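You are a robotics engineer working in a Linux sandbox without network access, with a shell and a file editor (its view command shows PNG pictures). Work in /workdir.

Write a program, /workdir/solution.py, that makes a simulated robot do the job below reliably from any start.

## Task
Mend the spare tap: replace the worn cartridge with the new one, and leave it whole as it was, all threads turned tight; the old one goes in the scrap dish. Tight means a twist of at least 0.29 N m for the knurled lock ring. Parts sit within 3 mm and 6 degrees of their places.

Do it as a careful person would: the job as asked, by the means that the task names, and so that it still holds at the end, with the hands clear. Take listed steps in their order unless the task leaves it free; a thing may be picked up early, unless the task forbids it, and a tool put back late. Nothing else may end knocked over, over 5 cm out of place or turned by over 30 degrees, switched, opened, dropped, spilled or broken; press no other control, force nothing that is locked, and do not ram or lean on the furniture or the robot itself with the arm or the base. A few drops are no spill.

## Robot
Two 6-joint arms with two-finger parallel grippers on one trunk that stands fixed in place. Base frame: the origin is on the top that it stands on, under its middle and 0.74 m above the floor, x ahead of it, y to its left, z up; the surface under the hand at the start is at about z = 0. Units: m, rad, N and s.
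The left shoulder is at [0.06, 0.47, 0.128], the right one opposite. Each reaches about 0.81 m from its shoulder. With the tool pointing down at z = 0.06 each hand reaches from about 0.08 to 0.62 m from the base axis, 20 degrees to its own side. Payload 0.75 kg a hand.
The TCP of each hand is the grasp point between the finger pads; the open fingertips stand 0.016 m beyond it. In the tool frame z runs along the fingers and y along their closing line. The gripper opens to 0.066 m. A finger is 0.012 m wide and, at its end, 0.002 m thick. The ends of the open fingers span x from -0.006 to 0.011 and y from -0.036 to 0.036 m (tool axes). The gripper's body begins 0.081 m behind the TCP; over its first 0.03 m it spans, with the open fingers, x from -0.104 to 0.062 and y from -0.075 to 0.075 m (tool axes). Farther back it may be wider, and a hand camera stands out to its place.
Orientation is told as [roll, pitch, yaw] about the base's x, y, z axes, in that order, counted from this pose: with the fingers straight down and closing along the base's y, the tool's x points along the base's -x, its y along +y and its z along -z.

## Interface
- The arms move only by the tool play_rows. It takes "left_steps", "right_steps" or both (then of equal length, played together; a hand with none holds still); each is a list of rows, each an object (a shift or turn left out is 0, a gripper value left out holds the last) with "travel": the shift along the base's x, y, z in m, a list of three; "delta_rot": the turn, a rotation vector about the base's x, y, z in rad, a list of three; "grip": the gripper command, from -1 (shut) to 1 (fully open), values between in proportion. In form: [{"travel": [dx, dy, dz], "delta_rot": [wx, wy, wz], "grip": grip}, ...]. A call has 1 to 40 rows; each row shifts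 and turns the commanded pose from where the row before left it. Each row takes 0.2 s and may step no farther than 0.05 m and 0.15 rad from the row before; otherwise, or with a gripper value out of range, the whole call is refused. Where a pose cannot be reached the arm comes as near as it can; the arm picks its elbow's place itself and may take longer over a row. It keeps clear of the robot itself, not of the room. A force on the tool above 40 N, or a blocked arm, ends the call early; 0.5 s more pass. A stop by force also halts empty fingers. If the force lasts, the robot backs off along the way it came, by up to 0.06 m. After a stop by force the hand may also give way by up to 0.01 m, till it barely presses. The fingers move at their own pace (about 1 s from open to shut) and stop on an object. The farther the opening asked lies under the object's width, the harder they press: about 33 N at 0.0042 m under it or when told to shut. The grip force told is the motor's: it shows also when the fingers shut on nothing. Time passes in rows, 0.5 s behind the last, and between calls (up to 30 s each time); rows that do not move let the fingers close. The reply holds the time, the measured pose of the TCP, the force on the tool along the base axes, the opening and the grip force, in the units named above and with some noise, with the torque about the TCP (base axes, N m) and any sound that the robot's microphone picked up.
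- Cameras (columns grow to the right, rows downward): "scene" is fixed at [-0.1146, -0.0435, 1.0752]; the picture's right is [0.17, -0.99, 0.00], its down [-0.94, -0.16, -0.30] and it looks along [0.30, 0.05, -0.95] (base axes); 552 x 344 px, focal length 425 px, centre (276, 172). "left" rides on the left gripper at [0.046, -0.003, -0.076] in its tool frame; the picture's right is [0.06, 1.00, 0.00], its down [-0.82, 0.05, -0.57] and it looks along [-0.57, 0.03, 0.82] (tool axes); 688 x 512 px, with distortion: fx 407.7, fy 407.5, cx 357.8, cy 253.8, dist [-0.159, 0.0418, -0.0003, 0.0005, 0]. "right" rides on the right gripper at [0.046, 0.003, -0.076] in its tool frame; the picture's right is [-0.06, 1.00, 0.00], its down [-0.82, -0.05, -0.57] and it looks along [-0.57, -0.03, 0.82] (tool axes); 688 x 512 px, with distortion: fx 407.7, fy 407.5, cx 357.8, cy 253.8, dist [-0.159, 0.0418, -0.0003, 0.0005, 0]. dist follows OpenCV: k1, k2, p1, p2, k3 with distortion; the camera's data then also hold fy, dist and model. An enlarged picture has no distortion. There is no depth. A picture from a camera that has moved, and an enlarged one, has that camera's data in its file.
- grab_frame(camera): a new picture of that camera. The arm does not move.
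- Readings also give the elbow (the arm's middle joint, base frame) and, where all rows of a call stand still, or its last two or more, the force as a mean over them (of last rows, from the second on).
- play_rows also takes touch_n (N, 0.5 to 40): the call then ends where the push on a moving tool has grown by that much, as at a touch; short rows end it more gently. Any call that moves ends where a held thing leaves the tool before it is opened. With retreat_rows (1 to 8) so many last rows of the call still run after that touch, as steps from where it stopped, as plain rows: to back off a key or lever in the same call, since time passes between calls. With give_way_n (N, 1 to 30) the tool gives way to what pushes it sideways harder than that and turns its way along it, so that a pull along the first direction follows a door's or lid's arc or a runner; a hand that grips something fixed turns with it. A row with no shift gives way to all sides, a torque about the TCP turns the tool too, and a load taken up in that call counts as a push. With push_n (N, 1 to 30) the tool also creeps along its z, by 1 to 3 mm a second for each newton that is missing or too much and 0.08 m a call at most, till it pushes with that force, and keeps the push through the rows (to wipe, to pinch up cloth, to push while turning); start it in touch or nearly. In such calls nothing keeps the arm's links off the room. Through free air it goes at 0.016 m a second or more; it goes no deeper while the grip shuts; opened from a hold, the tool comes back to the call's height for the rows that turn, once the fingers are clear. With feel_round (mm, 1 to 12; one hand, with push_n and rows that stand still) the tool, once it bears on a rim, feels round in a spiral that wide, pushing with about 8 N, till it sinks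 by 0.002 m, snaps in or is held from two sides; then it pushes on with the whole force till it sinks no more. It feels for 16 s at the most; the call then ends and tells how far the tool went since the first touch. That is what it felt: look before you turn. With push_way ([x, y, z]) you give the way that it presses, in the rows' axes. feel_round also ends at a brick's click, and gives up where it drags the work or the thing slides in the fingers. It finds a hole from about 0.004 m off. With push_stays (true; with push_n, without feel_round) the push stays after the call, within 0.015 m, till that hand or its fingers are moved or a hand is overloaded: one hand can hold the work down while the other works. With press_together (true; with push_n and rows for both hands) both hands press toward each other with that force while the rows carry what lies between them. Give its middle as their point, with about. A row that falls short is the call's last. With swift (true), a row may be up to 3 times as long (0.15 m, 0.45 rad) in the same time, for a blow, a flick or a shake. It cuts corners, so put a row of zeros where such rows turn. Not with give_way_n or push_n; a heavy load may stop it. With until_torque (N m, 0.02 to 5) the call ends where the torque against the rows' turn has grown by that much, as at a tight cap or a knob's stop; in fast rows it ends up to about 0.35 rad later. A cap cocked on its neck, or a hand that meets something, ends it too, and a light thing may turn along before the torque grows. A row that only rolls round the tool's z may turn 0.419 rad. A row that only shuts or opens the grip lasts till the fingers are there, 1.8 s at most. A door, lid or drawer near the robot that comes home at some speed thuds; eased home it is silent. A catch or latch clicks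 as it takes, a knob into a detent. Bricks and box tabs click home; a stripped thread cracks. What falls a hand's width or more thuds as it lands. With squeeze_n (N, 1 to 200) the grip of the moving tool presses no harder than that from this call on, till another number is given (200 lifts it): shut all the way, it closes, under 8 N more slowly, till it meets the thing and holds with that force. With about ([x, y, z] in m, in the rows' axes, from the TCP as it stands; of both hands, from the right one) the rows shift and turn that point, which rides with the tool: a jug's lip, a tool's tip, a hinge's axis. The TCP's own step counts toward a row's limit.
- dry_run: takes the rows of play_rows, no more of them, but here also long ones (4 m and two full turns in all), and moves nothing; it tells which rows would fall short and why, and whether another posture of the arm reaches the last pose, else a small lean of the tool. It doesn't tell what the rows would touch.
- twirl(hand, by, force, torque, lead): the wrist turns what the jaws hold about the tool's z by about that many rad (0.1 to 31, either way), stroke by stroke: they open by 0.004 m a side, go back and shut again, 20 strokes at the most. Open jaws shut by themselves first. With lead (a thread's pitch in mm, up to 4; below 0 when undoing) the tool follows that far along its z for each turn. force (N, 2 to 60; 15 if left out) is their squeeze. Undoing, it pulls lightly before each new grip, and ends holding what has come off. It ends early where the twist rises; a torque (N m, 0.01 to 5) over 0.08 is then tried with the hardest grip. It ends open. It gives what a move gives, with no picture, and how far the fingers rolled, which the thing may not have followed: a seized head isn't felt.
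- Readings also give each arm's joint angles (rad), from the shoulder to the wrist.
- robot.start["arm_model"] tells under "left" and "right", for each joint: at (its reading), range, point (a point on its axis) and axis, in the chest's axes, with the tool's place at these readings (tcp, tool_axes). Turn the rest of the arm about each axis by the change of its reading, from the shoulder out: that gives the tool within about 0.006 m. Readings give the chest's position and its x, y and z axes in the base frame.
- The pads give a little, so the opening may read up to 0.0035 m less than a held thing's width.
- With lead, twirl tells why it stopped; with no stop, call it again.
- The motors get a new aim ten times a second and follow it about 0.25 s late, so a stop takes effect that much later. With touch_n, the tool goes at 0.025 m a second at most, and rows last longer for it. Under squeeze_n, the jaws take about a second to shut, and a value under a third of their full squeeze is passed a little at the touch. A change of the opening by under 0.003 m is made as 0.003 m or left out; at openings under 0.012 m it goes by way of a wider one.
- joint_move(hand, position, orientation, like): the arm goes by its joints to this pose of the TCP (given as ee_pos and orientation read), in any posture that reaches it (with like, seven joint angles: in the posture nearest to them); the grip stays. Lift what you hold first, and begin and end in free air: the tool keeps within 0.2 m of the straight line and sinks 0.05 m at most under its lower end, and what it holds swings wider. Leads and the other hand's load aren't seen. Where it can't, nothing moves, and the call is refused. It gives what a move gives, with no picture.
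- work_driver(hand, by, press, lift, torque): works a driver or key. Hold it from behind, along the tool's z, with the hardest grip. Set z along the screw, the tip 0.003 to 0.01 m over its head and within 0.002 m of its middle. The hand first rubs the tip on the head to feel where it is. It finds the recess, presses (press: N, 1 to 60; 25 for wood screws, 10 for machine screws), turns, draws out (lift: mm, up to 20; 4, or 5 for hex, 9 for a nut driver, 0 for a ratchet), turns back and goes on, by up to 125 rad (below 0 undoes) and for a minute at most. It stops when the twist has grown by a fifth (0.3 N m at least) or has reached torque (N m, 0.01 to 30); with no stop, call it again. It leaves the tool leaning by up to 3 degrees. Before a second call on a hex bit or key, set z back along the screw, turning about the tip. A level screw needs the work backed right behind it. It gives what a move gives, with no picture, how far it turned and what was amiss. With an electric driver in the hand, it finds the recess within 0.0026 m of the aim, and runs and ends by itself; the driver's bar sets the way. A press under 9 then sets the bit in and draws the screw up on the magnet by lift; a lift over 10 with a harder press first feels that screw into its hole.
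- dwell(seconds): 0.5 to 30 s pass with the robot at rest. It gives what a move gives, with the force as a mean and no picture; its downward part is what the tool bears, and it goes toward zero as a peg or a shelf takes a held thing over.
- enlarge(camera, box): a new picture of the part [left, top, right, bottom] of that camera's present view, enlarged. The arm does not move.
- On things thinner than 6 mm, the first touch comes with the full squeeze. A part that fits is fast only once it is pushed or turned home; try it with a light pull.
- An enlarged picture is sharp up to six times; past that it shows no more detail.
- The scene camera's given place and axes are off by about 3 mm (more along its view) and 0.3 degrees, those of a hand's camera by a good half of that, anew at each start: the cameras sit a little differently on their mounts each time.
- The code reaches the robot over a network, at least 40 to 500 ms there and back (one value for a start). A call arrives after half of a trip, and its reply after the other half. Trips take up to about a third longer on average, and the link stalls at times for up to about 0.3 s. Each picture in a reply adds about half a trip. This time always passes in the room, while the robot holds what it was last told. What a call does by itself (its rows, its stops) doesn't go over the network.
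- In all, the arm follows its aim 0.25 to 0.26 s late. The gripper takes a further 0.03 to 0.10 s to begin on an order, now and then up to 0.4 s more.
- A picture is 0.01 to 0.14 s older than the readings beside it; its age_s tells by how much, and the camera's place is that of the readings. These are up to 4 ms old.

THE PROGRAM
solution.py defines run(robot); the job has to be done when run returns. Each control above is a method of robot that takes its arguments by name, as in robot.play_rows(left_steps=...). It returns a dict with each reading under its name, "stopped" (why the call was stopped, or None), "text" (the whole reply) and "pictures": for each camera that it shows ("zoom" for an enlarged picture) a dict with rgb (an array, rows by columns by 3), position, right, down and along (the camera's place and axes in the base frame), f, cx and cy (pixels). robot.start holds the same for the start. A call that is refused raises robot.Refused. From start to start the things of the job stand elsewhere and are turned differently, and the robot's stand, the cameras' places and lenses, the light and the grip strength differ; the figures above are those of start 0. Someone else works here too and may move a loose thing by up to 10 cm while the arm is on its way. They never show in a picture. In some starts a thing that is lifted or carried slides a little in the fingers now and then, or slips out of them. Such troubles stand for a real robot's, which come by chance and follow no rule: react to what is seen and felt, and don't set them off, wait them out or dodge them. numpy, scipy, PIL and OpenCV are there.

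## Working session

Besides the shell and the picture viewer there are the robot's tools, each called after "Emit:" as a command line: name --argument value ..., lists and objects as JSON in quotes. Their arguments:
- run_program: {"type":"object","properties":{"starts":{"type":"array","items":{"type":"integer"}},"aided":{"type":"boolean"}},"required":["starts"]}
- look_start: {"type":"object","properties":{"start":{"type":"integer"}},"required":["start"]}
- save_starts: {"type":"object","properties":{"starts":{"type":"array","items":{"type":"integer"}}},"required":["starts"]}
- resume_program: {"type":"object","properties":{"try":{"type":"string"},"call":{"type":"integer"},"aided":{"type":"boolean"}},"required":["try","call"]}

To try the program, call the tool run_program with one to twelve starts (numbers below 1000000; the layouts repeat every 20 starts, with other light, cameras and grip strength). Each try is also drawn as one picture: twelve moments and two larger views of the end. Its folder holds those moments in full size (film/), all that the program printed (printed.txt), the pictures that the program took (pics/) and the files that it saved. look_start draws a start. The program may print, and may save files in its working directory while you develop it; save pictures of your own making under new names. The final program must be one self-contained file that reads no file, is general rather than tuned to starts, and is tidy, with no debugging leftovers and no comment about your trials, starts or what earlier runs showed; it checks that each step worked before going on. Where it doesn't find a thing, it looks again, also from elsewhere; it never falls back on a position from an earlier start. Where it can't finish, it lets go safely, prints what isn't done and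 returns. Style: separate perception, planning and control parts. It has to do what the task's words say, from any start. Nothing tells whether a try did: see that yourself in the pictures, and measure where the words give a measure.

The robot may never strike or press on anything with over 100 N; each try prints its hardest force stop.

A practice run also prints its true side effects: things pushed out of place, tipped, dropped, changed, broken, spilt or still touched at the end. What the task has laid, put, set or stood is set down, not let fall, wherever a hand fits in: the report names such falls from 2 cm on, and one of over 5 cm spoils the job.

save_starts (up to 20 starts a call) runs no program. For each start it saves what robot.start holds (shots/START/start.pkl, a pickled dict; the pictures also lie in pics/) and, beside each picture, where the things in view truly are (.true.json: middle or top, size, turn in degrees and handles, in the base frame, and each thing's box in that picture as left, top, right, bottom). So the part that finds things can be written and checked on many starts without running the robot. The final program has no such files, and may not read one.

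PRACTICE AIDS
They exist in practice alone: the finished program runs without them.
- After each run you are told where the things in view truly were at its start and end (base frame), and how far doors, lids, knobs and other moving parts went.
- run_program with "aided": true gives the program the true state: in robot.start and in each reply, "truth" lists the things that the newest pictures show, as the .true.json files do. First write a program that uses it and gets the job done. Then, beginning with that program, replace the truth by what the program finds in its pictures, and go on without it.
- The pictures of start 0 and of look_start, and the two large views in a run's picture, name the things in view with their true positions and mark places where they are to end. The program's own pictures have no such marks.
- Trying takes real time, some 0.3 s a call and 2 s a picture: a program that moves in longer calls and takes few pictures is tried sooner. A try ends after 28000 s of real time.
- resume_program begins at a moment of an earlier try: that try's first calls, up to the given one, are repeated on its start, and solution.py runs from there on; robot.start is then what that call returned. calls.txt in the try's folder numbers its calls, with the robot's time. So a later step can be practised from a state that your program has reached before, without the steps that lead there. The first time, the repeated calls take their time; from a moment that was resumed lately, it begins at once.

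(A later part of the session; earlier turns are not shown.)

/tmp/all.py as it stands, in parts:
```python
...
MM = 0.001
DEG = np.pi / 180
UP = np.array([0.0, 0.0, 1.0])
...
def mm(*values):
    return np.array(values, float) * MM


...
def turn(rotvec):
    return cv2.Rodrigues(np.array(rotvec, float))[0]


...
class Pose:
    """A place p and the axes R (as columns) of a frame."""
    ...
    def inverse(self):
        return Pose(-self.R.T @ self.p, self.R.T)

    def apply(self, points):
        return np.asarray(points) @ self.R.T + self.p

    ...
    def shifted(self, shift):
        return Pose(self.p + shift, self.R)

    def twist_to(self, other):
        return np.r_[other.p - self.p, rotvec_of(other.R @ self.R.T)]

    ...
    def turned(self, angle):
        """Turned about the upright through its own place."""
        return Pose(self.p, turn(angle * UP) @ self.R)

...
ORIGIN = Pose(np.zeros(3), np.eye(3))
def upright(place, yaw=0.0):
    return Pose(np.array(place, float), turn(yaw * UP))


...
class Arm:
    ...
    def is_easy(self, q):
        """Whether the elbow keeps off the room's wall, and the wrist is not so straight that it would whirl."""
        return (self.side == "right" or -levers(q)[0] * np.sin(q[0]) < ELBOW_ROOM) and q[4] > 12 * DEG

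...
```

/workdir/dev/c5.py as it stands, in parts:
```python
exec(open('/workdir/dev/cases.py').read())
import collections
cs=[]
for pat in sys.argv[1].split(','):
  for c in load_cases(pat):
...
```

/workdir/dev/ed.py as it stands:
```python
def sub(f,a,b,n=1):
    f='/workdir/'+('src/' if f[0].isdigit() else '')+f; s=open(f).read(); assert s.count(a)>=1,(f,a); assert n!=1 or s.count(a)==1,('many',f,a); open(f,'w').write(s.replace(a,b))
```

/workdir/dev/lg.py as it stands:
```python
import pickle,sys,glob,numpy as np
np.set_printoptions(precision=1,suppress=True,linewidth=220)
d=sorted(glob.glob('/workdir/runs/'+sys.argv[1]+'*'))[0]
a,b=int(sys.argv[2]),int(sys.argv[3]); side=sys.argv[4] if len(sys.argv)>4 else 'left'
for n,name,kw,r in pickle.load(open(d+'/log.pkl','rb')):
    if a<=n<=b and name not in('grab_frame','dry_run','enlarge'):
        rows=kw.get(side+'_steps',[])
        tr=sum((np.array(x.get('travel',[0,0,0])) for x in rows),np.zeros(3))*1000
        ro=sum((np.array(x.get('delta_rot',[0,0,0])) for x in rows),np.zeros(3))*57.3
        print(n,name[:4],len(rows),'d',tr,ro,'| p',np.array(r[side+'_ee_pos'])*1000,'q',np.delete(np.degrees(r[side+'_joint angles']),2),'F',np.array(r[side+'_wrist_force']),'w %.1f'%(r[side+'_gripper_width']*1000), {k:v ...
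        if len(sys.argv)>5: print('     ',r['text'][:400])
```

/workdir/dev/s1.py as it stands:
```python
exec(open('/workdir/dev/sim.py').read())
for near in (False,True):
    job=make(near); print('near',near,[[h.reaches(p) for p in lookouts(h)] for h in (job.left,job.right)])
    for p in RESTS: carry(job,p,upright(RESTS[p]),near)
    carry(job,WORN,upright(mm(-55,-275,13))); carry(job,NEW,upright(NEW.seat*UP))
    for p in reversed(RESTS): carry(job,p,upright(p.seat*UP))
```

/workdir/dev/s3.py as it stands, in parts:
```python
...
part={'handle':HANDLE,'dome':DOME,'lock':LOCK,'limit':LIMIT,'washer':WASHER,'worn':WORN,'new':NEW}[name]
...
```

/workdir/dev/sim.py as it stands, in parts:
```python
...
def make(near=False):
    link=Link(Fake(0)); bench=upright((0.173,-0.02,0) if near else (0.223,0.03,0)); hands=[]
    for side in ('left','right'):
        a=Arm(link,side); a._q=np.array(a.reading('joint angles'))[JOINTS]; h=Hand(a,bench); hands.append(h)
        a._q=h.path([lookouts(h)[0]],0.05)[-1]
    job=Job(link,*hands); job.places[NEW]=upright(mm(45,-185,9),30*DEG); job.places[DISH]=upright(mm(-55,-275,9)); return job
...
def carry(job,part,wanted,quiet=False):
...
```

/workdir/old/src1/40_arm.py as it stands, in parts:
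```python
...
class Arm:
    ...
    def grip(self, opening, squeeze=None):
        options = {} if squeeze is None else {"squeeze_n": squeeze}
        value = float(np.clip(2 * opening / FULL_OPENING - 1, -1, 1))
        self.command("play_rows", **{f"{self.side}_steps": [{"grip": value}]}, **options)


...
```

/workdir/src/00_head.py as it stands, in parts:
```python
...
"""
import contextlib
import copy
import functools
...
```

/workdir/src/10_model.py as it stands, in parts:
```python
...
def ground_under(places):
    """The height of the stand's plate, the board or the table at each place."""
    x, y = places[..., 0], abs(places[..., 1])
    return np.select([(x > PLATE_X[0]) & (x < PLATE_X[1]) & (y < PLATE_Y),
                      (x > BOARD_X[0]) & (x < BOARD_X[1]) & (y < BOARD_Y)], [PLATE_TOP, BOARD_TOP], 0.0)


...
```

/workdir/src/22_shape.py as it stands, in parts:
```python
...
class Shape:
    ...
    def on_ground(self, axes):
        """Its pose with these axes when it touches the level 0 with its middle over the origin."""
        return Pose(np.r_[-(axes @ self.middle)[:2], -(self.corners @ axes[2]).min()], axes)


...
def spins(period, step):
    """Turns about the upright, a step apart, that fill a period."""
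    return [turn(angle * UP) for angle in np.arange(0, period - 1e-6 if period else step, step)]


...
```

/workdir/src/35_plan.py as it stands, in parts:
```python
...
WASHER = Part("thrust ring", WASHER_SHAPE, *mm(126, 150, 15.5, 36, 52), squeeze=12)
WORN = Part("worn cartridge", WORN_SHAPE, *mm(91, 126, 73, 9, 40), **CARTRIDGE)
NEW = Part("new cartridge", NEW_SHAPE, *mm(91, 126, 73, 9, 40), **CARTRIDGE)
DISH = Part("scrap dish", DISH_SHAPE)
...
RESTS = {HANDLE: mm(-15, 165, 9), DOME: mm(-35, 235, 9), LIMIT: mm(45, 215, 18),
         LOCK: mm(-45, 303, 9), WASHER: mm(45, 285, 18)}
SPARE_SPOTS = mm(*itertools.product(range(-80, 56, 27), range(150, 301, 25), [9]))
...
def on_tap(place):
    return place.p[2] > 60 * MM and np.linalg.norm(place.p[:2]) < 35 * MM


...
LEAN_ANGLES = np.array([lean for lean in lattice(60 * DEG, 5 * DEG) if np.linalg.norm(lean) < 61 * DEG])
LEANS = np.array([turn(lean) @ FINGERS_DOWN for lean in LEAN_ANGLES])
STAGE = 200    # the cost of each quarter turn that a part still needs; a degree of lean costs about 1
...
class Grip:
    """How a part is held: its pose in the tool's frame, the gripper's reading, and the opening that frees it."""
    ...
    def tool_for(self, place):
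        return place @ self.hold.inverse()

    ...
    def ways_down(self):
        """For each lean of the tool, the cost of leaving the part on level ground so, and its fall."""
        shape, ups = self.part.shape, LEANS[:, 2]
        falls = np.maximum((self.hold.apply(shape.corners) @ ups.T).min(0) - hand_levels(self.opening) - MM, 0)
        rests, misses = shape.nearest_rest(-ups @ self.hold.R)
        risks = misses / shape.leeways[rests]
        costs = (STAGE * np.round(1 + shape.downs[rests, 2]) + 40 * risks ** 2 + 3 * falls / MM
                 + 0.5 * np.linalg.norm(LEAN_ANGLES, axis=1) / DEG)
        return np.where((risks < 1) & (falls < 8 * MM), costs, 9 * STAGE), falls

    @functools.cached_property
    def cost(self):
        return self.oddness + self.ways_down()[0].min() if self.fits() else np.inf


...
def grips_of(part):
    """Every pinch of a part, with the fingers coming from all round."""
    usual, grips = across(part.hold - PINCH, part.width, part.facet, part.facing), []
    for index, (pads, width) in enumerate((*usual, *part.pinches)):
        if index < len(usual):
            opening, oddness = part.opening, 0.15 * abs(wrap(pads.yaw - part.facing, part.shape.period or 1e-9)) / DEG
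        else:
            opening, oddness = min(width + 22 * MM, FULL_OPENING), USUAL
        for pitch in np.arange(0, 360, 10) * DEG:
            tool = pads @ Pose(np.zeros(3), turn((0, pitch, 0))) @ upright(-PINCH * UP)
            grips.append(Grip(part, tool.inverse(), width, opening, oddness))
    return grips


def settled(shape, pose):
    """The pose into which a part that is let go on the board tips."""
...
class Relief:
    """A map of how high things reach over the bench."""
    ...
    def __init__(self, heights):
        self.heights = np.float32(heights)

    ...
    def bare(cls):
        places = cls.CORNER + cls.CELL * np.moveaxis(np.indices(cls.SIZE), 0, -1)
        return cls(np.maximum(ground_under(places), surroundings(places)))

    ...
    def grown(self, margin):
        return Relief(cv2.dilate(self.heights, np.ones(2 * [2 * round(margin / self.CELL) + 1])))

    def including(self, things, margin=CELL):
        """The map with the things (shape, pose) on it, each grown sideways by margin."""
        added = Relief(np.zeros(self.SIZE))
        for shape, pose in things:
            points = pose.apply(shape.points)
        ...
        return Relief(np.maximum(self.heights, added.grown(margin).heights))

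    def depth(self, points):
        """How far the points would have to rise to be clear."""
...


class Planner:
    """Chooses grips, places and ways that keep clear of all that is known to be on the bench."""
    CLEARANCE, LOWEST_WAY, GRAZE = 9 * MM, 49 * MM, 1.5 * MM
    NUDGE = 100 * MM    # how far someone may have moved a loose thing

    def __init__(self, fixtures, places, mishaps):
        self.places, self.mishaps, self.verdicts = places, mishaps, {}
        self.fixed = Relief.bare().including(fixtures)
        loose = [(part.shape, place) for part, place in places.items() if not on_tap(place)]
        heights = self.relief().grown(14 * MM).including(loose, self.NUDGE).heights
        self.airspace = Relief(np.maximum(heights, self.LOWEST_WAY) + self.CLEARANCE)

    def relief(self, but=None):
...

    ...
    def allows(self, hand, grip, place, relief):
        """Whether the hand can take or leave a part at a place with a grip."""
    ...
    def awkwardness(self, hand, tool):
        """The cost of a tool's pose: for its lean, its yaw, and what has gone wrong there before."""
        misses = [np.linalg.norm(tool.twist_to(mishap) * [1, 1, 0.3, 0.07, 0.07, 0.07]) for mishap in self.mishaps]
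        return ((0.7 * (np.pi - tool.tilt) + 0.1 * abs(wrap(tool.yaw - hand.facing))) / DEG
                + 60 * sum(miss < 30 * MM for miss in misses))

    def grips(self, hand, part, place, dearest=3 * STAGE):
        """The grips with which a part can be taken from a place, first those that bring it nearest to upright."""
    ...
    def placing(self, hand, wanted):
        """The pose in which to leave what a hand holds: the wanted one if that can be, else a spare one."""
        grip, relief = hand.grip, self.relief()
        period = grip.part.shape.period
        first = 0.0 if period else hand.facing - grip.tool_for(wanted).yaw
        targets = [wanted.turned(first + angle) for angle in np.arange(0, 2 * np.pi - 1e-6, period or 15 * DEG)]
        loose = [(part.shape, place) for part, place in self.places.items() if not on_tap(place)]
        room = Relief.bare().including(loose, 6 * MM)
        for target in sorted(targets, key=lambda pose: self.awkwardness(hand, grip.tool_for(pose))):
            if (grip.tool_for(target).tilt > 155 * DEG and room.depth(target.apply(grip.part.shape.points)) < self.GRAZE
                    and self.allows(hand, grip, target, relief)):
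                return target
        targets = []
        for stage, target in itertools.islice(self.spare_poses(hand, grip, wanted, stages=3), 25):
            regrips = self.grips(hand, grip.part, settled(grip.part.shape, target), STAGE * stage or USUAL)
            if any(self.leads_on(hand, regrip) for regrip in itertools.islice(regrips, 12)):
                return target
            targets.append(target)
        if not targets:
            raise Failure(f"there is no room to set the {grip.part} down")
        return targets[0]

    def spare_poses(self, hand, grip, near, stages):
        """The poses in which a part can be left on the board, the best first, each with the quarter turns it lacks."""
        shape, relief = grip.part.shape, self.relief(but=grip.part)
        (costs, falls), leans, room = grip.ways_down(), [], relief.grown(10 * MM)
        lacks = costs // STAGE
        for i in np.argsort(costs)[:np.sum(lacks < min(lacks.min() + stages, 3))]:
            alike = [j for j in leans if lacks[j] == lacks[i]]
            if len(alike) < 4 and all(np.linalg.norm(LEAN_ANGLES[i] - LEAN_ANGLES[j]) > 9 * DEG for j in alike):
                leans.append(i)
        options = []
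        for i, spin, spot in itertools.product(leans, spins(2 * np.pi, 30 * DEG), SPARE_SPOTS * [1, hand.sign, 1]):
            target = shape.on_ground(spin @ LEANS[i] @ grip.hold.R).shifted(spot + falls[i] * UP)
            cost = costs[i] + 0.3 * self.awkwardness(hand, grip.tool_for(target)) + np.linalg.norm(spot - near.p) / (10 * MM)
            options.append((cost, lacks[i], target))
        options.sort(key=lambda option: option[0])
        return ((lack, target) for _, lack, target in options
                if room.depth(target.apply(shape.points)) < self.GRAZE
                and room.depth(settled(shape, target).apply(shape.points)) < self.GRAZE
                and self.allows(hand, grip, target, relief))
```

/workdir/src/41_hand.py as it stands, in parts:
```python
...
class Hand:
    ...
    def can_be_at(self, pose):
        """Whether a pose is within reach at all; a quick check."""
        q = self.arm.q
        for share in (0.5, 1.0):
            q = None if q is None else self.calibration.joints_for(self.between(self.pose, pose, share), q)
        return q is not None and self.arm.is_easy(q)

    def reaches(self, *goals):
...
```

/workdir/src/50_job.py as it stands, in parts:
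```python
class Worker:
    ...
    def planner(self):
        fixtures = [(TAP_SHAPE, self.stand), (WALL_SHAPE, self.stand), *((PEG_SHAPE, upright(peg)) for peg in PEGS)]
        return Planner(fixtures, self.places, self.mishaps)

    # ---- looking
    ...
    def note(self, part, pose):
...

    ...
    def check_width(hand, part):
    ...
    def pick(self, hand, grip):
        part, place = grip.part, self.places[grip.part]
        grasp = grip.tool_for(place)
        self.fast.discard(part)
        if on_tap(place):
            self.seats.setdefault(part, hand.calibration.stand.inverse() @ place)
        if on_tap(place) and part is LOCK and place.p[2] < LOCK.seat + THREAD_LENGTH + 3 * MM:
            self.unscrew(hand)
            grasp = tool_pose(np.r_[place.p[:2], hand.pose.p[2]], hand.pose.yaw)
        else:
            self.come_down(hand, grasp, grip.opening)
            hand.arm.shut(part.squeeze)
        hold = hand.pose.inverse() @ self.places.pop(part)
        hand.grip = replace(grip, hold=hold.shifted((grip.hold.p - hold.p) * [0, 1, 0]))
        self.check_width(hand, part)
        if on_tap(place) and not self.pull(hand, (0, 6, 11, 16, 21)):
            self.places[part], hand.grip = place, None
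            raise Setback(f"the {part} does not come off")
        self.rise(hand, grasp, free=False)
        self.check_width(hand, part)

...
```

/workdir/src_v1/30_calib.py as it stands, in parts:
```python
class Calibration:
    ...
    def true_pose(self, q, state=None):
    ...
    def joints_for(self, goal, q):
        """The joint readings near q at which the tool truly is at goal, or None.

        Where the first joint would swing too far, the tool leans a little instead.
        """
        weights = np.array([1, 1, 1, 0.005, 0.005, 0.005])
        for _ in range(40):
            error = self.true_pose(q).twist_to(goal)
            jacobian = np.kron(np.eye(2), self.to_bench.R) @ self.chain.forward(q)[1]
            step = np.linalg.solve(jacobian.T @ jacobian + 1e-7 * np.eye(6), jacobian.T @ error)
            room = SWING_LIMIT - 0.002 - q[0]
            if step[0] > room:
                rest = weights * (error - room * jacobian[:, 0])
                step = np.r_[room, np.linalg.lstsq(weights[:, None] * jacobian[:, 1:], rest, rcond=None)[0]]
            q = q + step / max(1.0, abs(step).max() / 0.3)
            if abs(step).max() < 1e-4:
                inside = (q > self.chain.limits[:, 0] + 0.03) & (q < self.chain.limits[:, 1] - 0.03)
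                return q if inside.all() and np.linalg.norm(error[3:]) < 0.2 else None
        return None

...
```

```bash
cd /workdir; python3 dev/lg.py 039_start1 152 157 right; python3 dev/lg.py 039_start40 125 130 right; python3 dev/lg.py 039_start44 106 114 right; python3 dev/lg.py 038_start0 137 142 right;  sed -n '/== 8 /,$p' runs/039_start1/notes.txt | cut -c1-150 | head -24
```

```text
153 play 6 d [-1.  -1.8  0.4] [ 0.  -0.1 -1.5] | p [ 268.8 -153.9  111.8] q [ 57.4   7.4 103.4  -1.7  69.  -61.1] F [-2.2 -3.6 -3.3] w 39.8 {}
154 play 10 d [  0.4   0.9 -31.9] [0.1 0.  0. ] | p [ 268.9 -152.7   81.1] q [ 57.4   9.8 106.4  -1.7  63.5 -60.9] F [1.5 2.9 1.5] w 39.8 {}
155 play 2 d [0.3 0.  0.6] [-0. -0. -0.] | p [ 268.7 -153.    81.2] q [ 57.4   9.8 106.4  -1.7  63.6 -60.9] F [-1.  -0.6 -0.1] w 8.8 {}
156 play 15 d [-1.2 -1.9 88.6] [ 0.  -0.1 -0.3] | p [ 268.6 -153.4  167.8] q [ 57.4   4.5  96.1  -1.6  79.1 -61.2] F [1.3 1.2 2.6] w 0.0 {'stopped': 'stopped in row 12 (right hand): the held thing left the tool; the commanded pose is now the measured one'}
157 play 6 d [ 0.  0. -0.] [0. 0. 0.] | p [ 268.6 -153.4  167.7] q [ 57.4   4.5  96.1  -1.6  79.1 -61.2] F [1.5 0.2 1.9] w 18.0 {}
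126 play 6 d [-1.1 -1.3 -0. ] [-0.   0.  -1.9] | p [ 264.  -154.5  114.1] q [ 55.9   6.6 104.    2.4  69.1 -59.8] F [-0.2  0.2 -0.7] w 40.0 {}
127 play 10 d [  0.9   0.4 -32.2] [-0.1 -0.  -0.3] | p [ 265.5 -154.4   81.1] q [ 55.6   9.3 107.2   2.7  63.4 -60.1] F [-0.4 -0.2 -2.4] w 40.0 {}
128 play 2 d [ 0.7 -0.1  0.1] [0.1 0.1 0.1] | p [ 265.1 -154.7   81.3] q [ 55.6   9.3 107.1   2.8  63.6 -60.1] F [-1.4 -1.6  0. ] w 8.9 {}
129 play 15 d [-3.1 -1.6 89. ] [0.  0.1 0.7] | p [ 263.2 -155.5  169.9] q [ 55.9   3.7  96.7   2.3  79.5 -59.7] F [-1.  -0.6 -2.5] w 0.0 {'stopped': 'stopped in row 15 (right hand): the held thing left the tool; the commanded pose is now the measured one'}
130 play 6 d [0. 0. 0.] [-0. -0. -0.] | p [ 263.3 -155.3  169.8] q [ 55.9   3.7  96.7   2.4  79.4 -59.8] F [2.4 3.4 1.4] w 18.1 {}
107 play 19 d [-14.  319.1  10.5] [-0.1 -0.7  0.5] | p [231.1  19.7 189.4] q [ 70.3  39.1  38.3   1.2 105.3 -19.5] F [ -4.9 -13.9  -7.6] w 40.0 {}
109 play 5 d [-2.   0.1  1.1] [ 0.  -0.1 -0.5] | p [229.8  20.5 187.7] q [ 70.5  39.   38.9   1.1 104.8 -18.8] F [-1.4 -0.9 -2.4] w 40.0 {}
110 play 9 d [ -0.1   0.8 -26.6] [ 0.   0.  -0.1] | p [229.6  21.1 159.7] q [ 70.5  37.7  46.5   1.1  98.5 -18.8] F [ 6.5 16.4  4.9] w 40.0 {}
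111 play 5 d [-0.3 -0.4  0.9] [ 0. -0.  0.] | p [229.2  19.4 161.7] q [ 70.5  37.1  47.2   1.1  98.4 -18.8] F [3.4 8.4 1.6] w 40.0 {}
112 play 2 d [ 0.3 -0.5 -0.3] [ 0.  0. -0.] | p [229.3  19.6 159.6] q [ 70.5  37.1  47.6   1.   98.  -18.8] F [3.5 9.6 2.7] w 19.4 {}
113 play 6 d [ 0.2  0.4 -2. ] [ 0.  -0.1  0. ] | p [229.4  19.2 161.1] q [ 70.6  37.1  47.4   0.8  98.2 -18.8] F [-3.  -9.4 -4.7] w 37.4 {}
114 play 13 d [  -2.2 -108.9   47.8] [-0.3  0.2  0.3] | p [226.9 -88.6 213. ] q [ 65.9  13.   75.9   1.   93.8 -23.8] F [0.2 2.4 0. ] w 65.5 {}
138 play 6 d [-0.6 -1.7 -0.6] [-0.1  0.2 -2.3] | p [ 264.1 -154.5  112.3] q [ 55.7   6.6 104.4   2.9  68.5 -59.9] F [ 1.4  1.  -0.9] w 39.8 {}
139 play 10 d [  0.8   0.6 -30.3] [-0.1 -0.1 -0.2] | p [ 264.9 -154.1   80.8] q [ 55.7   9.2 107.4   2.9  63.1 -60.2] F [ 1.   3.6 -0.8] w 39.8 {}
140 play 2 d [ 0.3  0.1 -0.3] [ 0.   0.1 -0. ] | p [ 264.7 -153.7   81.9] q [ 55.7   9.1 107.4   2.9  63.1 -60.2] F [0.4 0.9 1.2] w 9.0 {}
141 play 15 d [-2.6 -1.8 89.6] [0.1 0.1 0.8] | p [ 262.9 -154.1  170.8] q [ 55.8   3.7  96.5   2.9  79.4 -60. ] F [2.7 3.3 1. ] w 9.0 {}
142 play 18 d [-44.5 181.2  39.7] [ -0.9   1.6 -28. ] | p [218.2  29.2 203.4] q [ 71.4  38.1  37.3   2.8 104.2 -15.3] F [-0.5 -0.3 -1.8] w 9.0 {}
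== 8 fit the new cartridge (call 150, t 394)
  look 152 r at [  46 -182  114] 85 1.02 inn [ 0.4  0.2 -0.2] st [-0.   1.1 -0. ]
    near worn cartridge 0.00 0  
    standing worn cartridge 0.20 48 [  37.2 -235.8    9.3] 
    near scrap dish 0.00 0  TRUE [  32.  -281.     9.5] yaw 94.0  tilt 0
    standing scrap dish 0.47 30 [  -3.4 -283.6    8.8] err [-35.4  -2.6  -0.7] -0.3
    near new cartridge 0.88 100 [  44.8 -184.4    8.7] err [-0.2  0.6 -0.8] -0.2
  pick 152 r new cartridge w9 cost 0 [  45 -184   82] yaw 120 pitch -0 roll -0
  ! 156 stopped in row 12 (right hand): the held thing left the tool; the commanded pose is now the measured one
Trying again: the right hand was stopped on its way.
  look 160 r at [  -1 -220  211] 220 0.95 inn [-0.4  0.2  0.6] st [ 0.1  0.9 -0. ]
    fallen new cartridge 0.88 105 [  23.9 -197.8   26.9] err [31.9 19.2 37.4] -0.9 truetilt 90 2s
  look 162 r at [   0 -110  214] 203 0.99 inn [-0.1 -0.2  0.1] st [0.  0.4 0. ]
    fallen new cartridge 0.88 105 [  23.9 -197.8   26.9] err [31.9 19.2 37.4] -0.9 truetilt 90 2s
  look 164 r at [ -49 -169  201] 211 0.99 inn [-0.1  0.1  0.1] st [-0.1  0.6 -0. ]
    fallen new cartridge 0.82 138 [  23.9 -197.7   26.9] err [31.9 19.3 37.4] -0.8 truetilt 90 4s
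  look 166 r at [  23 -198  113] 63 0.95 inn [ 0.1 -0.3 -0.6] st [-0.1  0.6 -0. ]
    near worn cartridge 0.00 0  
    standing worn cartridge 0.28 48 [  53.5 -243.3    9.9] 
    near scrap dish 0.00 0  TRUE [  32.  -281.     9.5] yaw 94.0  tilt 0
    standing scrap dish 0.20 32 [  64.9 -269.2    8.3] err [32.9 11.8 -1.2] -0.7
    near new cartridge 0.62 97 [  24.1 -198.2   27. ] err [32.1 18.8 37.5] -1.2 truetilt 90
Traceback (most recent call last):
  File "solution.py", line 2161, in run
```

View /workdir/runs/039_start1/film.png

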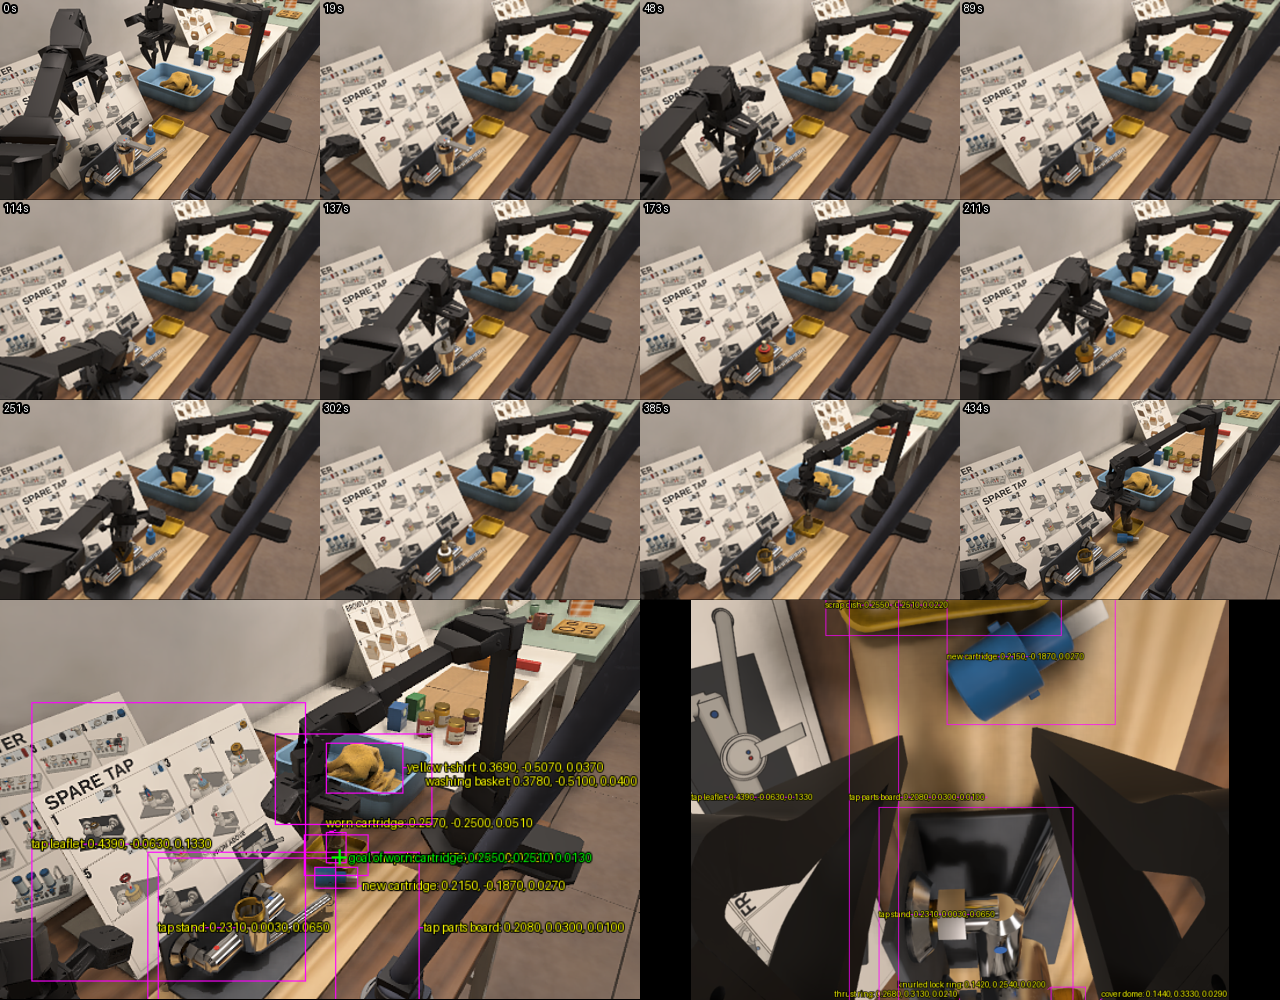

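```bash
cd /workdir; sed -n '/== 7 /,/== 8 /p' runs/039_start44/notes.txt | cut -c1-150 | grep -v "new cartridge\|dish" | head -24; for r in 038_start0 039_start1 039_start40 039_start11; do grep -A2 "== 7" runs/$r/notes.txt | tail -2; done; python3 dev/lg.py 039_start44 116 122 right; python3 dev/lg.py 038_start0 119 124 right;
```

```text
  look 108 r at [  3  -1 192] 92 0.97 inn [ 2.3  1.7 -1. ] st [ 0.   0.3 -0.1]
    near worn cartridge 0.79 86 [ 0.6 -0.2 91.3] err [-0.4  0.8  0.8] -0.3
  pick 108 r worn cartridge w9 cost 0 [  1   0 164] yaw 90 pitch -0 roll -0
Trying again: the worn cartridge is not in the fingers.
  look 115 r at [  -1 -109  215] 198 0.98 inn [-0.3  0.7 -0.3] st [ 0.1 -0.  -0. ]
    fallen worn cartridge 0.78 85 [ 0.5  0.2 92.8] err [-0.5  1.2  2.3] -4.7 6s
  look 117 r at [ -49 -169  201] 202 0.98 inn [-0.6 -0.   0.2] st [ 0.   0.3 -0. ]
    fallen worn cartridge 0.79 170 [ 0.6  0.7 92.2] err [-0.4  1.7  1.7] -0.4 8s
  look 119 r at [  1   4 192] 82 0.84 inn [ 0.5  2.8 -0.3] st [-0.   0.4 -0. ]
    near worn cartridge 0.74 87 [ 0.3  1.4 92.2] err [-0.7  2.4  1.7] 0.4
  pick 119 r worn cartridge w9 cost 0 [  0   1 165] yaw -90 pitch -0 roll -0
    pull True x1 w 9.0 grip 25.9
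  placing 124 [ -55 -274   87] yaw 90 pitch 0 roll -0 tilt 0 0.1s
  look 126 r at [ -55 -274  165] 85 1.00 inn [-0.4 -0.9  0.1] st [0.1 0.6 0. ]
    held worn cartridge 0.58 59 [ -55.1 -275.6   87.2] err [-0.1  0.4  1.7] -0.2 slide [-0.  -0.2  3.8 -0.2 -0.1 -0. ]
  placing 126 [ -56 -274   91] yaw 90 pitch 0 roll 0 tilt 0 0.0s
    lower True calls 128-131 miss [ 0.3  0.6  2.2  0.2 -0.1  0. ] F [ 0. -0.  7.]
  look 133 r at [ -55 -274  113] 114 0.99 inn [ 0.1 -0.2 -0. ] st [-0.   0.7  0. ]
    near worn cartridge 0.84 100 [ -54.9 -274.1   13.2] err [ 0.1 -0.1 -0.3] -0.4
  look 120 r at [  2  -1 190] 94 1.01 inn [ 1.7  0.4 -1. ] st [-0.2  1.  -0. ]
    near worn cartridge 0.80 86 [ 0.1  0.8 91.4] err [0.1 0.8 0.9] -0.6
  look 137 r at [  0   2 190] 85 0.87 inn [ 0.6  1.5 -1.5] st [-0.2  1.1 -0. ]
    near worn cartridge 0.77 87 [-0.6  1.3 91. ] err [-0.6  1.3  0.5] -0.3
  look 109 r at [ -1   1 190] 89 0.98 inn [ 0.3  1.2 -1. ] st [ 0.   0.8 -0. ]
    near worn cartridge 0.78 87 [-0.4  0.7 91.3] err [-0.4  0.7  0.8] 0.1
  look 114 r at [  0   0 193] 92 0.98 inn [-1.   1.3 -0.2] st [ 0.   0.8 -0. ]
    near worn cartridge 0.79 87 [ 0.3  0.3 91.3] err [0.3 0.3 0.8] -0.4
116 play 10 d [-49.1 -60.2 -17.8] [-0.3  0.1 -0.1] | p [ 178.6 -148.9  198.3] q [ 69.1  -1.2  97.2   1.1  86.8 -20.6] F [2.6 6.2 2.8] w 65.5 {}
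118 play 32 d [ 50.7 168.8   0.2] [  -4.7   -4.6 -180. ] | p [229.2  21.2 190.2] q [ 70.6  39.3  37.8   1.  105.5 161.2] F [ 4.8 14.2  7.6] w 39.6 {}
120 play 5 d [-0.5 -2.3  0.2] [-0.3 -0.   0.7] | p [229.   18.1 192.5] q [ 70.6  38.5  38.8   0.9 105.4 160.5] F [ -4.2 -12.4  -7.2] w 39.6 {}
121 play 9 d [  0.3   0.9 -27.7] [-0.1  0.  -0.1] | p [228.3  17.9 164. ] q [ 70.6  37.   46.9   1.   99.1 160.5] F [ -4.4 -11.1  -5.5] w 39.6 {}
122 play 2 d [-0.4 -0.3  0.4] [-0.1  0.  -0. ] | p [228.8  17.5 164.6] q [ 70.6  37.   46.8   0.7  99.2 160.5] F [-3.9 -9.9 -0.2] w 9.0 {}
119 play 19 d [-17.2 317.4  11.8] [-0.3  1.2  1.1] | p [222.3  26.2 189.3] q [ 70.8  36.8  42.4   2.9 100.8 -15.3] F [-2.8 -7.9 -5.1] w 40.0 {}
121 play 6 d [-2.   2.   0.2] [ 0.3 -0.2  0.3] | p [221.1  28.2 190.5] q [ 71.   36.8  42.2   2.8 100.5 -15.4] F [3.6 9.3 3.7] w 40.0 {}
122 play 9 d [ -0.2   1.4 -25.5] [ 0.1  0.  -0.3] | p [219.6  30.  165.3] q [ 71.2  35.6  49.1   2.8  94.5 -15.5] F [1.7 2.9 0.3] w 40.0 {}
123 play 5 d [ 0.1 -0.5 -0.7] [-0.2  0.1 -0. ] | p [219.2  27.5 164.9] q [ 71.2  35.6  49.2   2.8  95.2 -15.3] F [-1.6 -5.3 -3.7] w 40.0 {}
124 play 5 d [ 0.5  1.3 -0.3] [ 0.3 -0.1  0. ] | p [219.9  29.  164.2] q [ 71.2  35.6  49.3   2.8  94.6 -15.3] F [ -4.8 -14.1  -7. ] w 40.0 {}
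```

```bash
cd /workdir; python3 - <<'EOF'
exec(open('/workdir/dev/ed.py').read())
sub('35_plan.py','''            grips.append(Grip(part, tool.inverse(), width, opening, oddness))
''','''            grips.append(Grip(part, tool.inverse(), width, opening, oddness))
            if opening > width + 18 * MM:
                grips.append(Grip(part, tool.inverse(), width, width + 13 * MM, oddness + 10))
''')
sub('35_plan.py','"""Every pinch of a part, with the fingers coming from all round."""','"""Every pinch of a part, with the fingers coming from all round, wide open or narrowly."""')
sub('35_plan.py',"mm(91, 126, 73, 9, 40)","mm(91, 126, 74.5, 9, 40)",0)
sub('35_plan.py','''    def __init__(self, fixtures, places, mishaps):''','''    def __init__(self, fixtures, places, lost, mishaps):''')
sub('35_plan.py','''        heights = self.relief().grown(14 * MM).including(loose, self.NUDGE).heights
        self.airspace = Relief(np.maximum(heights, self.LOWEST_WAY) + self.CLEARANCE)
''','''        loose += [(part.shape, upright((part.seat + 15 * MM) * UP)) for part in lost]
        heights = self.relief().grown(14 * MM).including(loose, self.NUDGE).heights
        self.airspace = Relief(np.maximum(heights, self.LOWEST_WAY * (2 if lost else 1)) + self.CLEARANCE)
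''')
sub('35_plan.py','''    """Chooses grips, places and ways that keep clear of all that is known to be on the bench."""''',
'''    """Chooses grips, places and ways that keep clear of all that is on the bench.

    A part that is lost may lie anywhere or be caught on the tap, so the ways then run higher.
    """''')
sub('35_plan.py',"60 * sum(miss < 30 * MM for miss in misses))","60 * max(sum(miss < 30 * MM for miss in misses) - 1, 0))")
sub('35_plan.py',"and what has gone wrong there before.","and for things going wrong there again.")
sub('35_plan.py','''        options = []
        for i, spin, spot in itertools.product(leans, spins(2 * np.pi, 30 * DEG), SPARE_SPOTS * [1, hand.sign, 1]):
            target = shape.on_ground(spin @ LEANS[i] @ grip.hold.R).shifted(spot + falls[i] * UP)
            cost = costs[i] + 0.3 * self.awkwardness(hand, grip.tool_for(target)) + np.linalg.norm(spot - near.p) / (10 * MM)
            options.append((cost, lacks[i], target))
''','''        waiting = [part for part in RESTS if part is not grip.part and on_tap(self.places.get(part, ORIGIN))]
        kept_free = Relief.bare().including([(part.shape, upright(RESTS[part])) for part in waiting], 15 * MM)
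        options, here = [], hand.pose
        for i, spin in itertools.product(leans, spins(2 * np.pi, 30 * DEG)):
            pose = shape.on_ground(spin @ LEANS[i] @ grip.hold.R).shifted(falls[i] * UP)
            tool = grip.tool_for(pose)
            cost = costs[i] + 0.3 * self.awkwardness(hand, tool) + 3 * np.linalg.norm(here.twist_to(tool)[3:])
            for spot in SPARE_SPOTS * [1, hand.sign, 1]:
                target = pose.shifted(spot)
                way = np.linalg.norm(spot - near.p) + 0.3 * np.linalg.norm(spot - here.p)
                in_the_way = kept_free.depth(target.apply(shape.corners)) > self.GRAZE
                options.append((cost + way / (10 * MM) + 20 * in_the_way, lacks[i], target))
''')
sub('50_job.py','''        return Planner(fixtures, self.places, self.mishaps)
''','''        held = [hand.grip.part for hand in (self.left, self.right) if hand.grip]
        lost = [part for part in (*RESTS, WORN, NEW) if part not in self.places and part not in held]
        return Planner(fixtures, self.places, lost, self.mishaps)
''')
sub('50_job.py','''        hold = hand.pose.inverse() @ self.places.pop(part)
        hand.grip = replace(grip, hold=hold.shifted((grip.hold.p - hold.p) * [0, 1, 0]))
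        self.check_width(hand, part)
''','''        hold = hand.pose.inverse() @ self.places[part]
        hand.grip = replace(grip, hold=hold.shifted((grip.hold.p - hold.p) * [0, 1, 0]))
        self.check_width(hand, part)
        del self.places[part]
''')
EOF
cat > dev/s4.py <<'EOF'
exec(open('/workdir/dev/sim.py').read())
# the new cartridge toppled near its place, dish in its three places
rng=np.random.default_rng(2); part=NEW
for k in range(int(sys.argv[1])):
    job=make(k%5==4)
    for p in RESTS: job.places[p]=upright(RESTS[p])
    dish=mm(32,-281,9) if k%5==0 else mm(-55,-275,9)
    job.places[DISH]=upright(dish); job.places[WORN]=upright(dish+mm(0,0,4)); del job.places[part]; rel=job.planner().relief()
    while True:
        a=rng.uniform(0,7); ax=turn(a*UP)@Rotation.align_vectors([-UP],[part.shape.downs[1]])[0].as_matrix()
        xy=mm(45,-185,0)+ax[:,2]*rng.uniform(0.04,0.07)+rng.normal(0,0.012,3); xy[2]=ground_under(xy)
        pose=part.shape.on_ground(ax).shifted(xy)
        if rel.depth(pose.apply(part.shape.points))<0.5*MM: break
    if k==0: pose=part.shape.on_ground(turn(np.arctan2(-38,-64)*UP)@Rotation.align_vectors([-UP],[part.shape.downs[1]])[0].as_matrix()@turn(0*UP)); pose=pose if pose.R[0,2]<0 else pose.turned(np.pi); pose=Pose(mm(24,-198,27),pose.R)
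    if len(sys.argv)>2 and str(k) not in sys.argv[2:]: continue
    job.note(part,pose); t0=time.time(); res='LOOP'
    for i in range(5):
        try: r=carry(job,part,upright(part.seat*UP),len(sys.argv)<3)
        except (Failure,AssertionError) as e: res='FAIL '+str(e); break
        if r is None: res='NOGRIP'; break
        if r: res='ok'; break
    print(k,np.round(pose.p*1000),np.round(pose.R[:,2],1),res,i+1,f'{time.time()-t0:.0f}s',flush=True)
EOF
OMP_NUM_THREADS=1 timeout 560 python3 dev/s4.py 30
```

```text
0 [  24. -198.   27.] [-0.9 -0.5  0. ] ok 2 5s
1 [  57. -189.   26.] [ 0.4 -0.9  0. ] ok 3 5s
2 [  29. -214.   26.] [-0.3 -1.   0. ] ok 2 2s
3 [  48. -195.   26.] [-0.7  0.7  0. ] ok 4 33s
4 [  50. -186.   26.] [ 0.2 -1.   0. ] ok 3 7s
5 [  28. -160.   26.] [0.8 0.6 0. ] ok 3 7s
6 [  44. -192.   26.] [-0.6  0.8  0. ] LOOP 5 75s
7 [  45. -184.   26.] [-0.4 -0.9  0. ] ok 2 2s
8 [  27. -210.   26.] [-1.  -0.1  0. ] ok 3 11s
9 [  38. -190.   26.] [-0.4 -0.9  0. ] ok 2 2s
10 [  42. -174.   26.] [-0.4  0.9  0. ] ok 3 3s
11 [  35. -196.   26.] [ 0.2 -1.   0. ] ok 3 7s
12 [  58. -206.   26.] [ 0.1 -1.   0. ] ok 3 6s
13 [  53. -206.   26.] [ 0.4 -0.9  0. ] ok 3 5s
14 [  41. -173.   26.] [-0.3  1.   0. ] LOOP 5 39s
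15 [  67. -155.   26.] [0.5 0.9 0. ] ok 3 6s
16 [  30. -168.   26.] [0.9 0.4 0. ] ok 3 5s
17 [  43. -190.   26.] [-0.4 -0.9  0. ] ok 2 2s
18 [  63. -170.   26.] [0.3 1.  0. ] LOOP 5 44s
19 [  58. -212.   26.] [ 0.5 -0.8  0. ] ok 3 6s
20 [  29. -200.   26.] [-1.  -0.2  0. ] ok 2 5s
21 [  51. -215.   26.] [ 0.3 -0.9  0. ] ok 3 5s
22 [  54. -185.   26.] [ 0.7 -0.7  0. ] ok 3 4s
23 [  50. -179.   26.] [ 0.7 -0.7  0. ] ok 3 4s
24 [  56. -159.   26.] [0.6 0.8 0. ] LOOP 5 36s
25 [  49. -178.   26.] [-0.4  0.9  0. ] ok 3 3s
26 [  57. -200.   26.] [0.1 1.  0. ] LOOP 5 43s
27 [  61. -178.   26.] [0.4 0.9 0. ] LOOP 5 42s
28 [  39. -203.   26.] [ 0.1 -1.   0. ] ok 3 8s
29 [  57. -169.   26.] [0.5 0.9 0. ] LOOP 5 31s
```

```bash
cd /workdir; OMP_NUM_THREADS=1 timeout 560 python3 dev/s4.py 30 18 3 | cut -c1-120
```

```text
  r pick new cartridge w33 cost 225 at [  35 -185   35] yaw 136 pitch 0 roll 15 hover 121 1 rows 12 dq 4 q5 52 elbow 26 
    put [  39 -268   35] yaw 120 pitch -0 roll -0 hover 123 1 rows 9 dq 4 q5 57 elbow -21 tilt 90->90 fall -0 11.2s
  r pick new cartridge w9 cost 81 at [  14 -222   35] yaw -60 pitch 20 roll 15 hover 121 1 rows 30 dq 9 q5 60 elbow -20 
    put [  24 -175   35] yaw 0 pitch 20 roll -0 hover 116 2 rows 17 dq 5 q5 61 elbow -68 tilt 90->90 fall 0 6.7s
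  r pick new cartridge w33 cost 50 at [  71 -177   33] yaw -180 pitch -40 roll 15 hover 119 1 rows 35 dq 8 q5 42 elbow 6
    put [  28 -157   31] yaw 90 pitch 50 roll -0 hover 105 3 rows 32 dq 8 q5 34 elbow -27 tilt 0->0 fall 0 0.7s
  r pick new cartridge w9 cost 0 at [  28 -150   84] yaw 15 pitch -0 roll -0 hover 113 1 rows 20 dq 21 q5 27 elbow 25 0.
    put [  0   0 166] yaw 90 pitch -0 roll -0 hover 203 3 rows 19 dq 7 q5 80 elbow -101 tilt 0->0 fall 82 0.1s
3 [  48. -195.   26.] [-0.7  0.7  0. ] ok 4 26s
  r pick new cartridge w33 cost 225 at [  65 -154   35] yaw 73 pitch 0 roll 15 hover 82 2 rows 13 dq 9 q5 64 elbow 15 0.
    put [  28 -171   35] yaw 90 pitch -0 roll -0 hover 123 2 rows 11 dq 6 q5 71 elbow -83 tilt 90->90 fall -0 7.2s
  r pick new cartridge w33 cost 225 at [  28 -171   35] yaw 90 pitch 0 roll -0 hover 113 1 rows 1 dq 0 q5 70 elbow -86 0
    put [  28 -171   35] yaw 90 pitch -0 roll -0 hover 123 1 rows 1 dq 0 q5 71 elbow -83 tilt 90->90 fall -0 8.2s
  r pick new cartridge w33 cost 225 at [  28 -171   35] yaw 90 pitch 0 roll -0 hover 113 1 rows 1 dq 0 q5 70 elbow -86 0
    put [  28 -171   35] yaw 90 pitch -0 roll -0 hover 123 1 rows 1 dq 0 q5 71 elbow -83 tilt 90->90 fall -0 8.3s
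  r pick new cartridge w33 cost 225 at [  28 -171   35] yaw 90 pitch 0 roll -0 hover 113 1 rows 1 dq 0 q5 70 elbow -86 0
    put [  28 -171   35] yaw 90 pitch -0 roll -0 hover 123 1 rows 1 dq 0 q5 71 elbow -83 tilt 90->90 fall -0 7.6s
  r pick new cartridge w33 cost 225 at [  28 -171   35] yaw 90 pitch 0 roll -0 hover 113 1 rows 1 dq 0 q5 70 elbow -86 0
    put [  28 -171   35] yaw 90 pitch -0 roll -0 hover 123 1 rows 1 dq 0 q5 71 elbow -83 tilt 90->90 fall -0 5.9s
18 [  63. -170.   26.] [0.3 1.  0. ] LOOP 5 39s
```

```bash
cd /workdir; python3 - <<'EOF'
s=open('src/35_plan.py').read()
i=s.index('    def spare_poses(self')
s=s[:i]+'''    def spare_options(self, hand, grip, near, stages):
        """Poses on the board for a part in a grip, the best first, with the quarter turns left and the hand's yaw."""
        shape, here, options = grip.part.shape, hand.pose, []
        waiting = [part for part in RESTS if part is not grip.part and on_tap(self.places.get(part, ORIGIN))]
        kept_free = Relief.bare().including([(part.shape, upright(RESTS[part])) for part in waiting], 15 * MM)
        for (cost, axes, fall), yaw in itertools.product(grip.good_ways_down(stages), range(0, 360, 30)):
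            pose = shape.on_ground(turn(yaw * DEG * UP) @ axes).shifted(fall * UP)
            tool = grip.tool_for(pose)
            effort = cost + 0.3 * self.awkwardness(hand, tool) + 3 * np.linalg.norm(here.twist_to(tool)[3:])
            for spot in SPARE_SPOTS * [1, hand.sign, 1]:
                way = np.linalg.norm(spot - near.p) + 0.3 * np.linalg.norm(spot - here.p)
                in_the_way = kept_free.depth(pose.apply(shape.corners) + spot) > self.GRAZE
                options.append((effort + way / (10 * MM) + 20 * in_the_way, cost // STAGE, yaw, pose.shifted(spot)))
        return [option[1:] for option in sorted(options, key=lambda option: option[0])]

    def spare_poses(self, hand, grip, near, stages):
        """Those of the spare options for which there is room, a few for each yaw."""
        shape, relief, found = grip.part.shape, self.relief(but=grip.part), collections.Counter()
        room = relief.grown(10 * MM)
        for stage, yaw, target in self.spare_options(hand, grip, near, stages):
            if (found[stage, yaw] < 3 and room.depth(target.apply(shape.points)) < self.GRAZE
                    and room.depth(settled(shape, target).apply(shape.points)) < self.GRAZE
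                    and self.allows(hand, grip, target, relief)):
                found[stage, yaw] += 1
                yield stage, target


'''
s=s.replace("self.spare_poses(hand, grip, wanted, stages=3), 25)","self.spare_poses(hand, grip, wanted, stages=3), 50)")
s=s.replace('''    @functools.cached_property
    def cost(self):''','''    def good_ways_down(self, stages):
        """A few unlike ways down for each of the best stages: their cost, the part's axes and its fall."""
        (costs, falls), chosen = self.ways_down(), []
        for i in np.argsort(costs)[:np.sum(costs // STAGE < min(costs.min() // STAGE + stages, 3))]:
            alike = [j for j in chosen if costs[j] // STAGE == costs[i] // STAGE]
            if len(alike) < 4 and all(np.linalg.norm(LEAN_ANGLES[i] - LEAN_ANGLES[j]) > 9 * DEG for j in alike):
                chosen.append(i)
        return [(costs[i], LEANS[i] @ self.hold.R, falls[i]) for i in chosen]

    @functools.cached_property
    def cost(self):''')
open('src/35_plan.py','w').write(s)
exec(open('/workdir/dev/ed.py').read())
sub('00_head.py','import contextlib\n','import collections\nimport contextlib\n')
EOF
export OMP_NUM_THREADS=1; (timeout 570 python3 dev/s4.py 30 > /tmp/h.txt 2>&1 &  (for p in handle; do timeout 570 python3 dev/s3.py $p 30; done) > /tmp/o.txt 2>&1; wait); cat /tmp/h.txt /tmp/o.txt | grep -v "ok [123] [0-9]s"
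```

```text
3 [  48. -195.   26.] [-0.7  0.7  0. ] ok 4 21s
6 [  44. -192.   26.] [-0.6  0.8  0. ] ok 3 17s
8 [  27. -210.   26.] [-1.  -0.1  0. ] ok 3 11s
14 [  41. -173.   26.] [-0.3  1.   0. ] ok 3 15s
18 [  63. -170.   26.] [0.3 1.  0. ] ok 3 17s
24 [  56. -159.   26.] [0.6 0.8 0. ] ok 4 40s
26 [  57. -200.   26.] [0.1 1.  0. ] ok 3 18s
27 [  61. -178.   26.] [0.4 0.9 0. ] ok 3 18s
29 [  57. -169.   26.] [0.5 0.9 0. ] ok 4 39s
handle 0  [-84. 306.   9.] [-0.1  0.9  0.3] yaw -126 ok 2 21s
handle 2  [-105.  251.    9.] [-0.1  0.9  0.3] yaw 74 ok 3 43s
handle 3 near [-51. 261.   9.] [-0.1  0.9  0.3] yaw 69 ok 2 13s
handle 7 near [ 51. 158.   9.] [0. 0. 1.] yaw -167 ok 3 32s
handle 15 near [-83. 310.   9.] [0. 0. 1.] yaw -149 ok 4 54s
handle 16  [-57. 277.   9.] [0. 0. 1.] yaw 161 ok 3 28s
handle 18  [ 26. 141.   9.] [0. 0. 1.] yaw 36 FAIL unreachable 1 41s
handle 21  [-107.  125.    9.] [-0.1 -0.9  0.3] yaw 150 ok 3 48s
handle 25  [-87. 102.   9.] [-0.1  0.9  0.3] yaw 44 ok 3 28s
handle 27 near [-13. 257.   9.] [-0.1 -0.9  0.3] yaw 173 ok 2 25s
```

```bash
cd /workdir; sed -i "s/except (Failure,AssertionError) as e: res='FAIL '+str(e); break/except (Failure,AssertionError) as e: import traceback; res='FAIL '+str(e)+str([f.lineno for f in traceback.extract_tb(e.__traceback__)])+str(np.degrees(h.arm.q))+T(h.pose); break/" dev/s3.py; OMP_NUM_THREADS=1 python3 dev/s3.py handle 19 18; sed -n 19,27p dev/sim.py | cut -c1-100 | cat -n
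```

```text
  l pick handle w43 cost 242 at [ 27 144  36] yaw 86 pitch -20 roll 0 hover 74 2 rows 32 dq 9 q5 43 elbow 42 17.8s
handle 18  [ 26. 141.   9.] [0. 0. 1.] yaw 36 FAIL unreachable[25, 25, 13][ 76.55  21.75 119.41 -11.27  96.18 112.  ][-81 265  45] yaw 48 pitch 39 roll -47 1 43s
     1	    t0=time.time(); h=job.hand_for(part); pl=job.planner(); place=job.places[part]; g=pl.best_grip(h
     2	    if g is None: print('  NO GRIP',part,f'{time.time()-t0:.1f}s'); return None
     3	    tool=g.tool_for(place); hov=pl.way_out(tool)[-1]; r=pl.route(h,hov); s=go(job,h,*r); go(job,h,to
     4	    if not quiet: print(f'  {h.arm.side[0]} pick {part} w{g.width*1000:.0f} cost {g.cost:.0f} at',T(
     5	    h.grip=g; del job.places[part]; pl=job.planner(); go(job,h,pl.above(tool,g)); t0=time.time()
     6	    target=pl.placing(h,wanted); rel=g.tool_for(target); hov=pl.above(rel,g); r=pl.route(h,hov); s=g
     7	    job.note(part,target if stands(target) else settled(part.shape,target)); h.grip=None; go(job,h,j
     8	    if not quiet: print(f'    put',T(rel),'hover',round(hov.p[2]*1000),len(r),s,f'tilt {np.degrees(t
     9	    return np.linalg.norm(target.p-wanted.p)<1e-6
```

```bash
cd /workdir; python3 - <<'EOF'
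exec(open('/workdir/dev/ed.py').read())
sub('30_calib.py',"np.linalg.norm(error[3:]) < 0.2 else","np.linalg.norm(error[3:]) < 0.3 else")
sub('41_hand.py',"""        return q is not None and self.arm.is_easy(q)
""","""        if q is None or not self.arm.is_easy(q):
            return False
        return np.linalg.norm(self.calibration.true_pose(q).twist_to(pose)[3:]) < 6 * DEG
""")
EOF
OMP_NUM_THREADS=1 python3 dev/s3.py handle 19 18;  OMP_NUM_THREADS=1 python3 dev/s1.py | grep -c .; dev/mk.sh full.py
```

```text
  l pick handle w43 cost 242 at [ 27 144  36] yaw 86 pitch -20 roll 0 hover 74 2 rows 32 dq 9 q5 43 elbow 42 8.9s
handle 18  [ 26. 141.   9.] [0. 0. 1.] yaw 36 FAIL unreachable[25, 25, 13][ 76.55  21.75 119.41 -11.27  96.18 112.  ][-81 265  45] yaw 48 pitch 39 roll -47 1 23s
40
```

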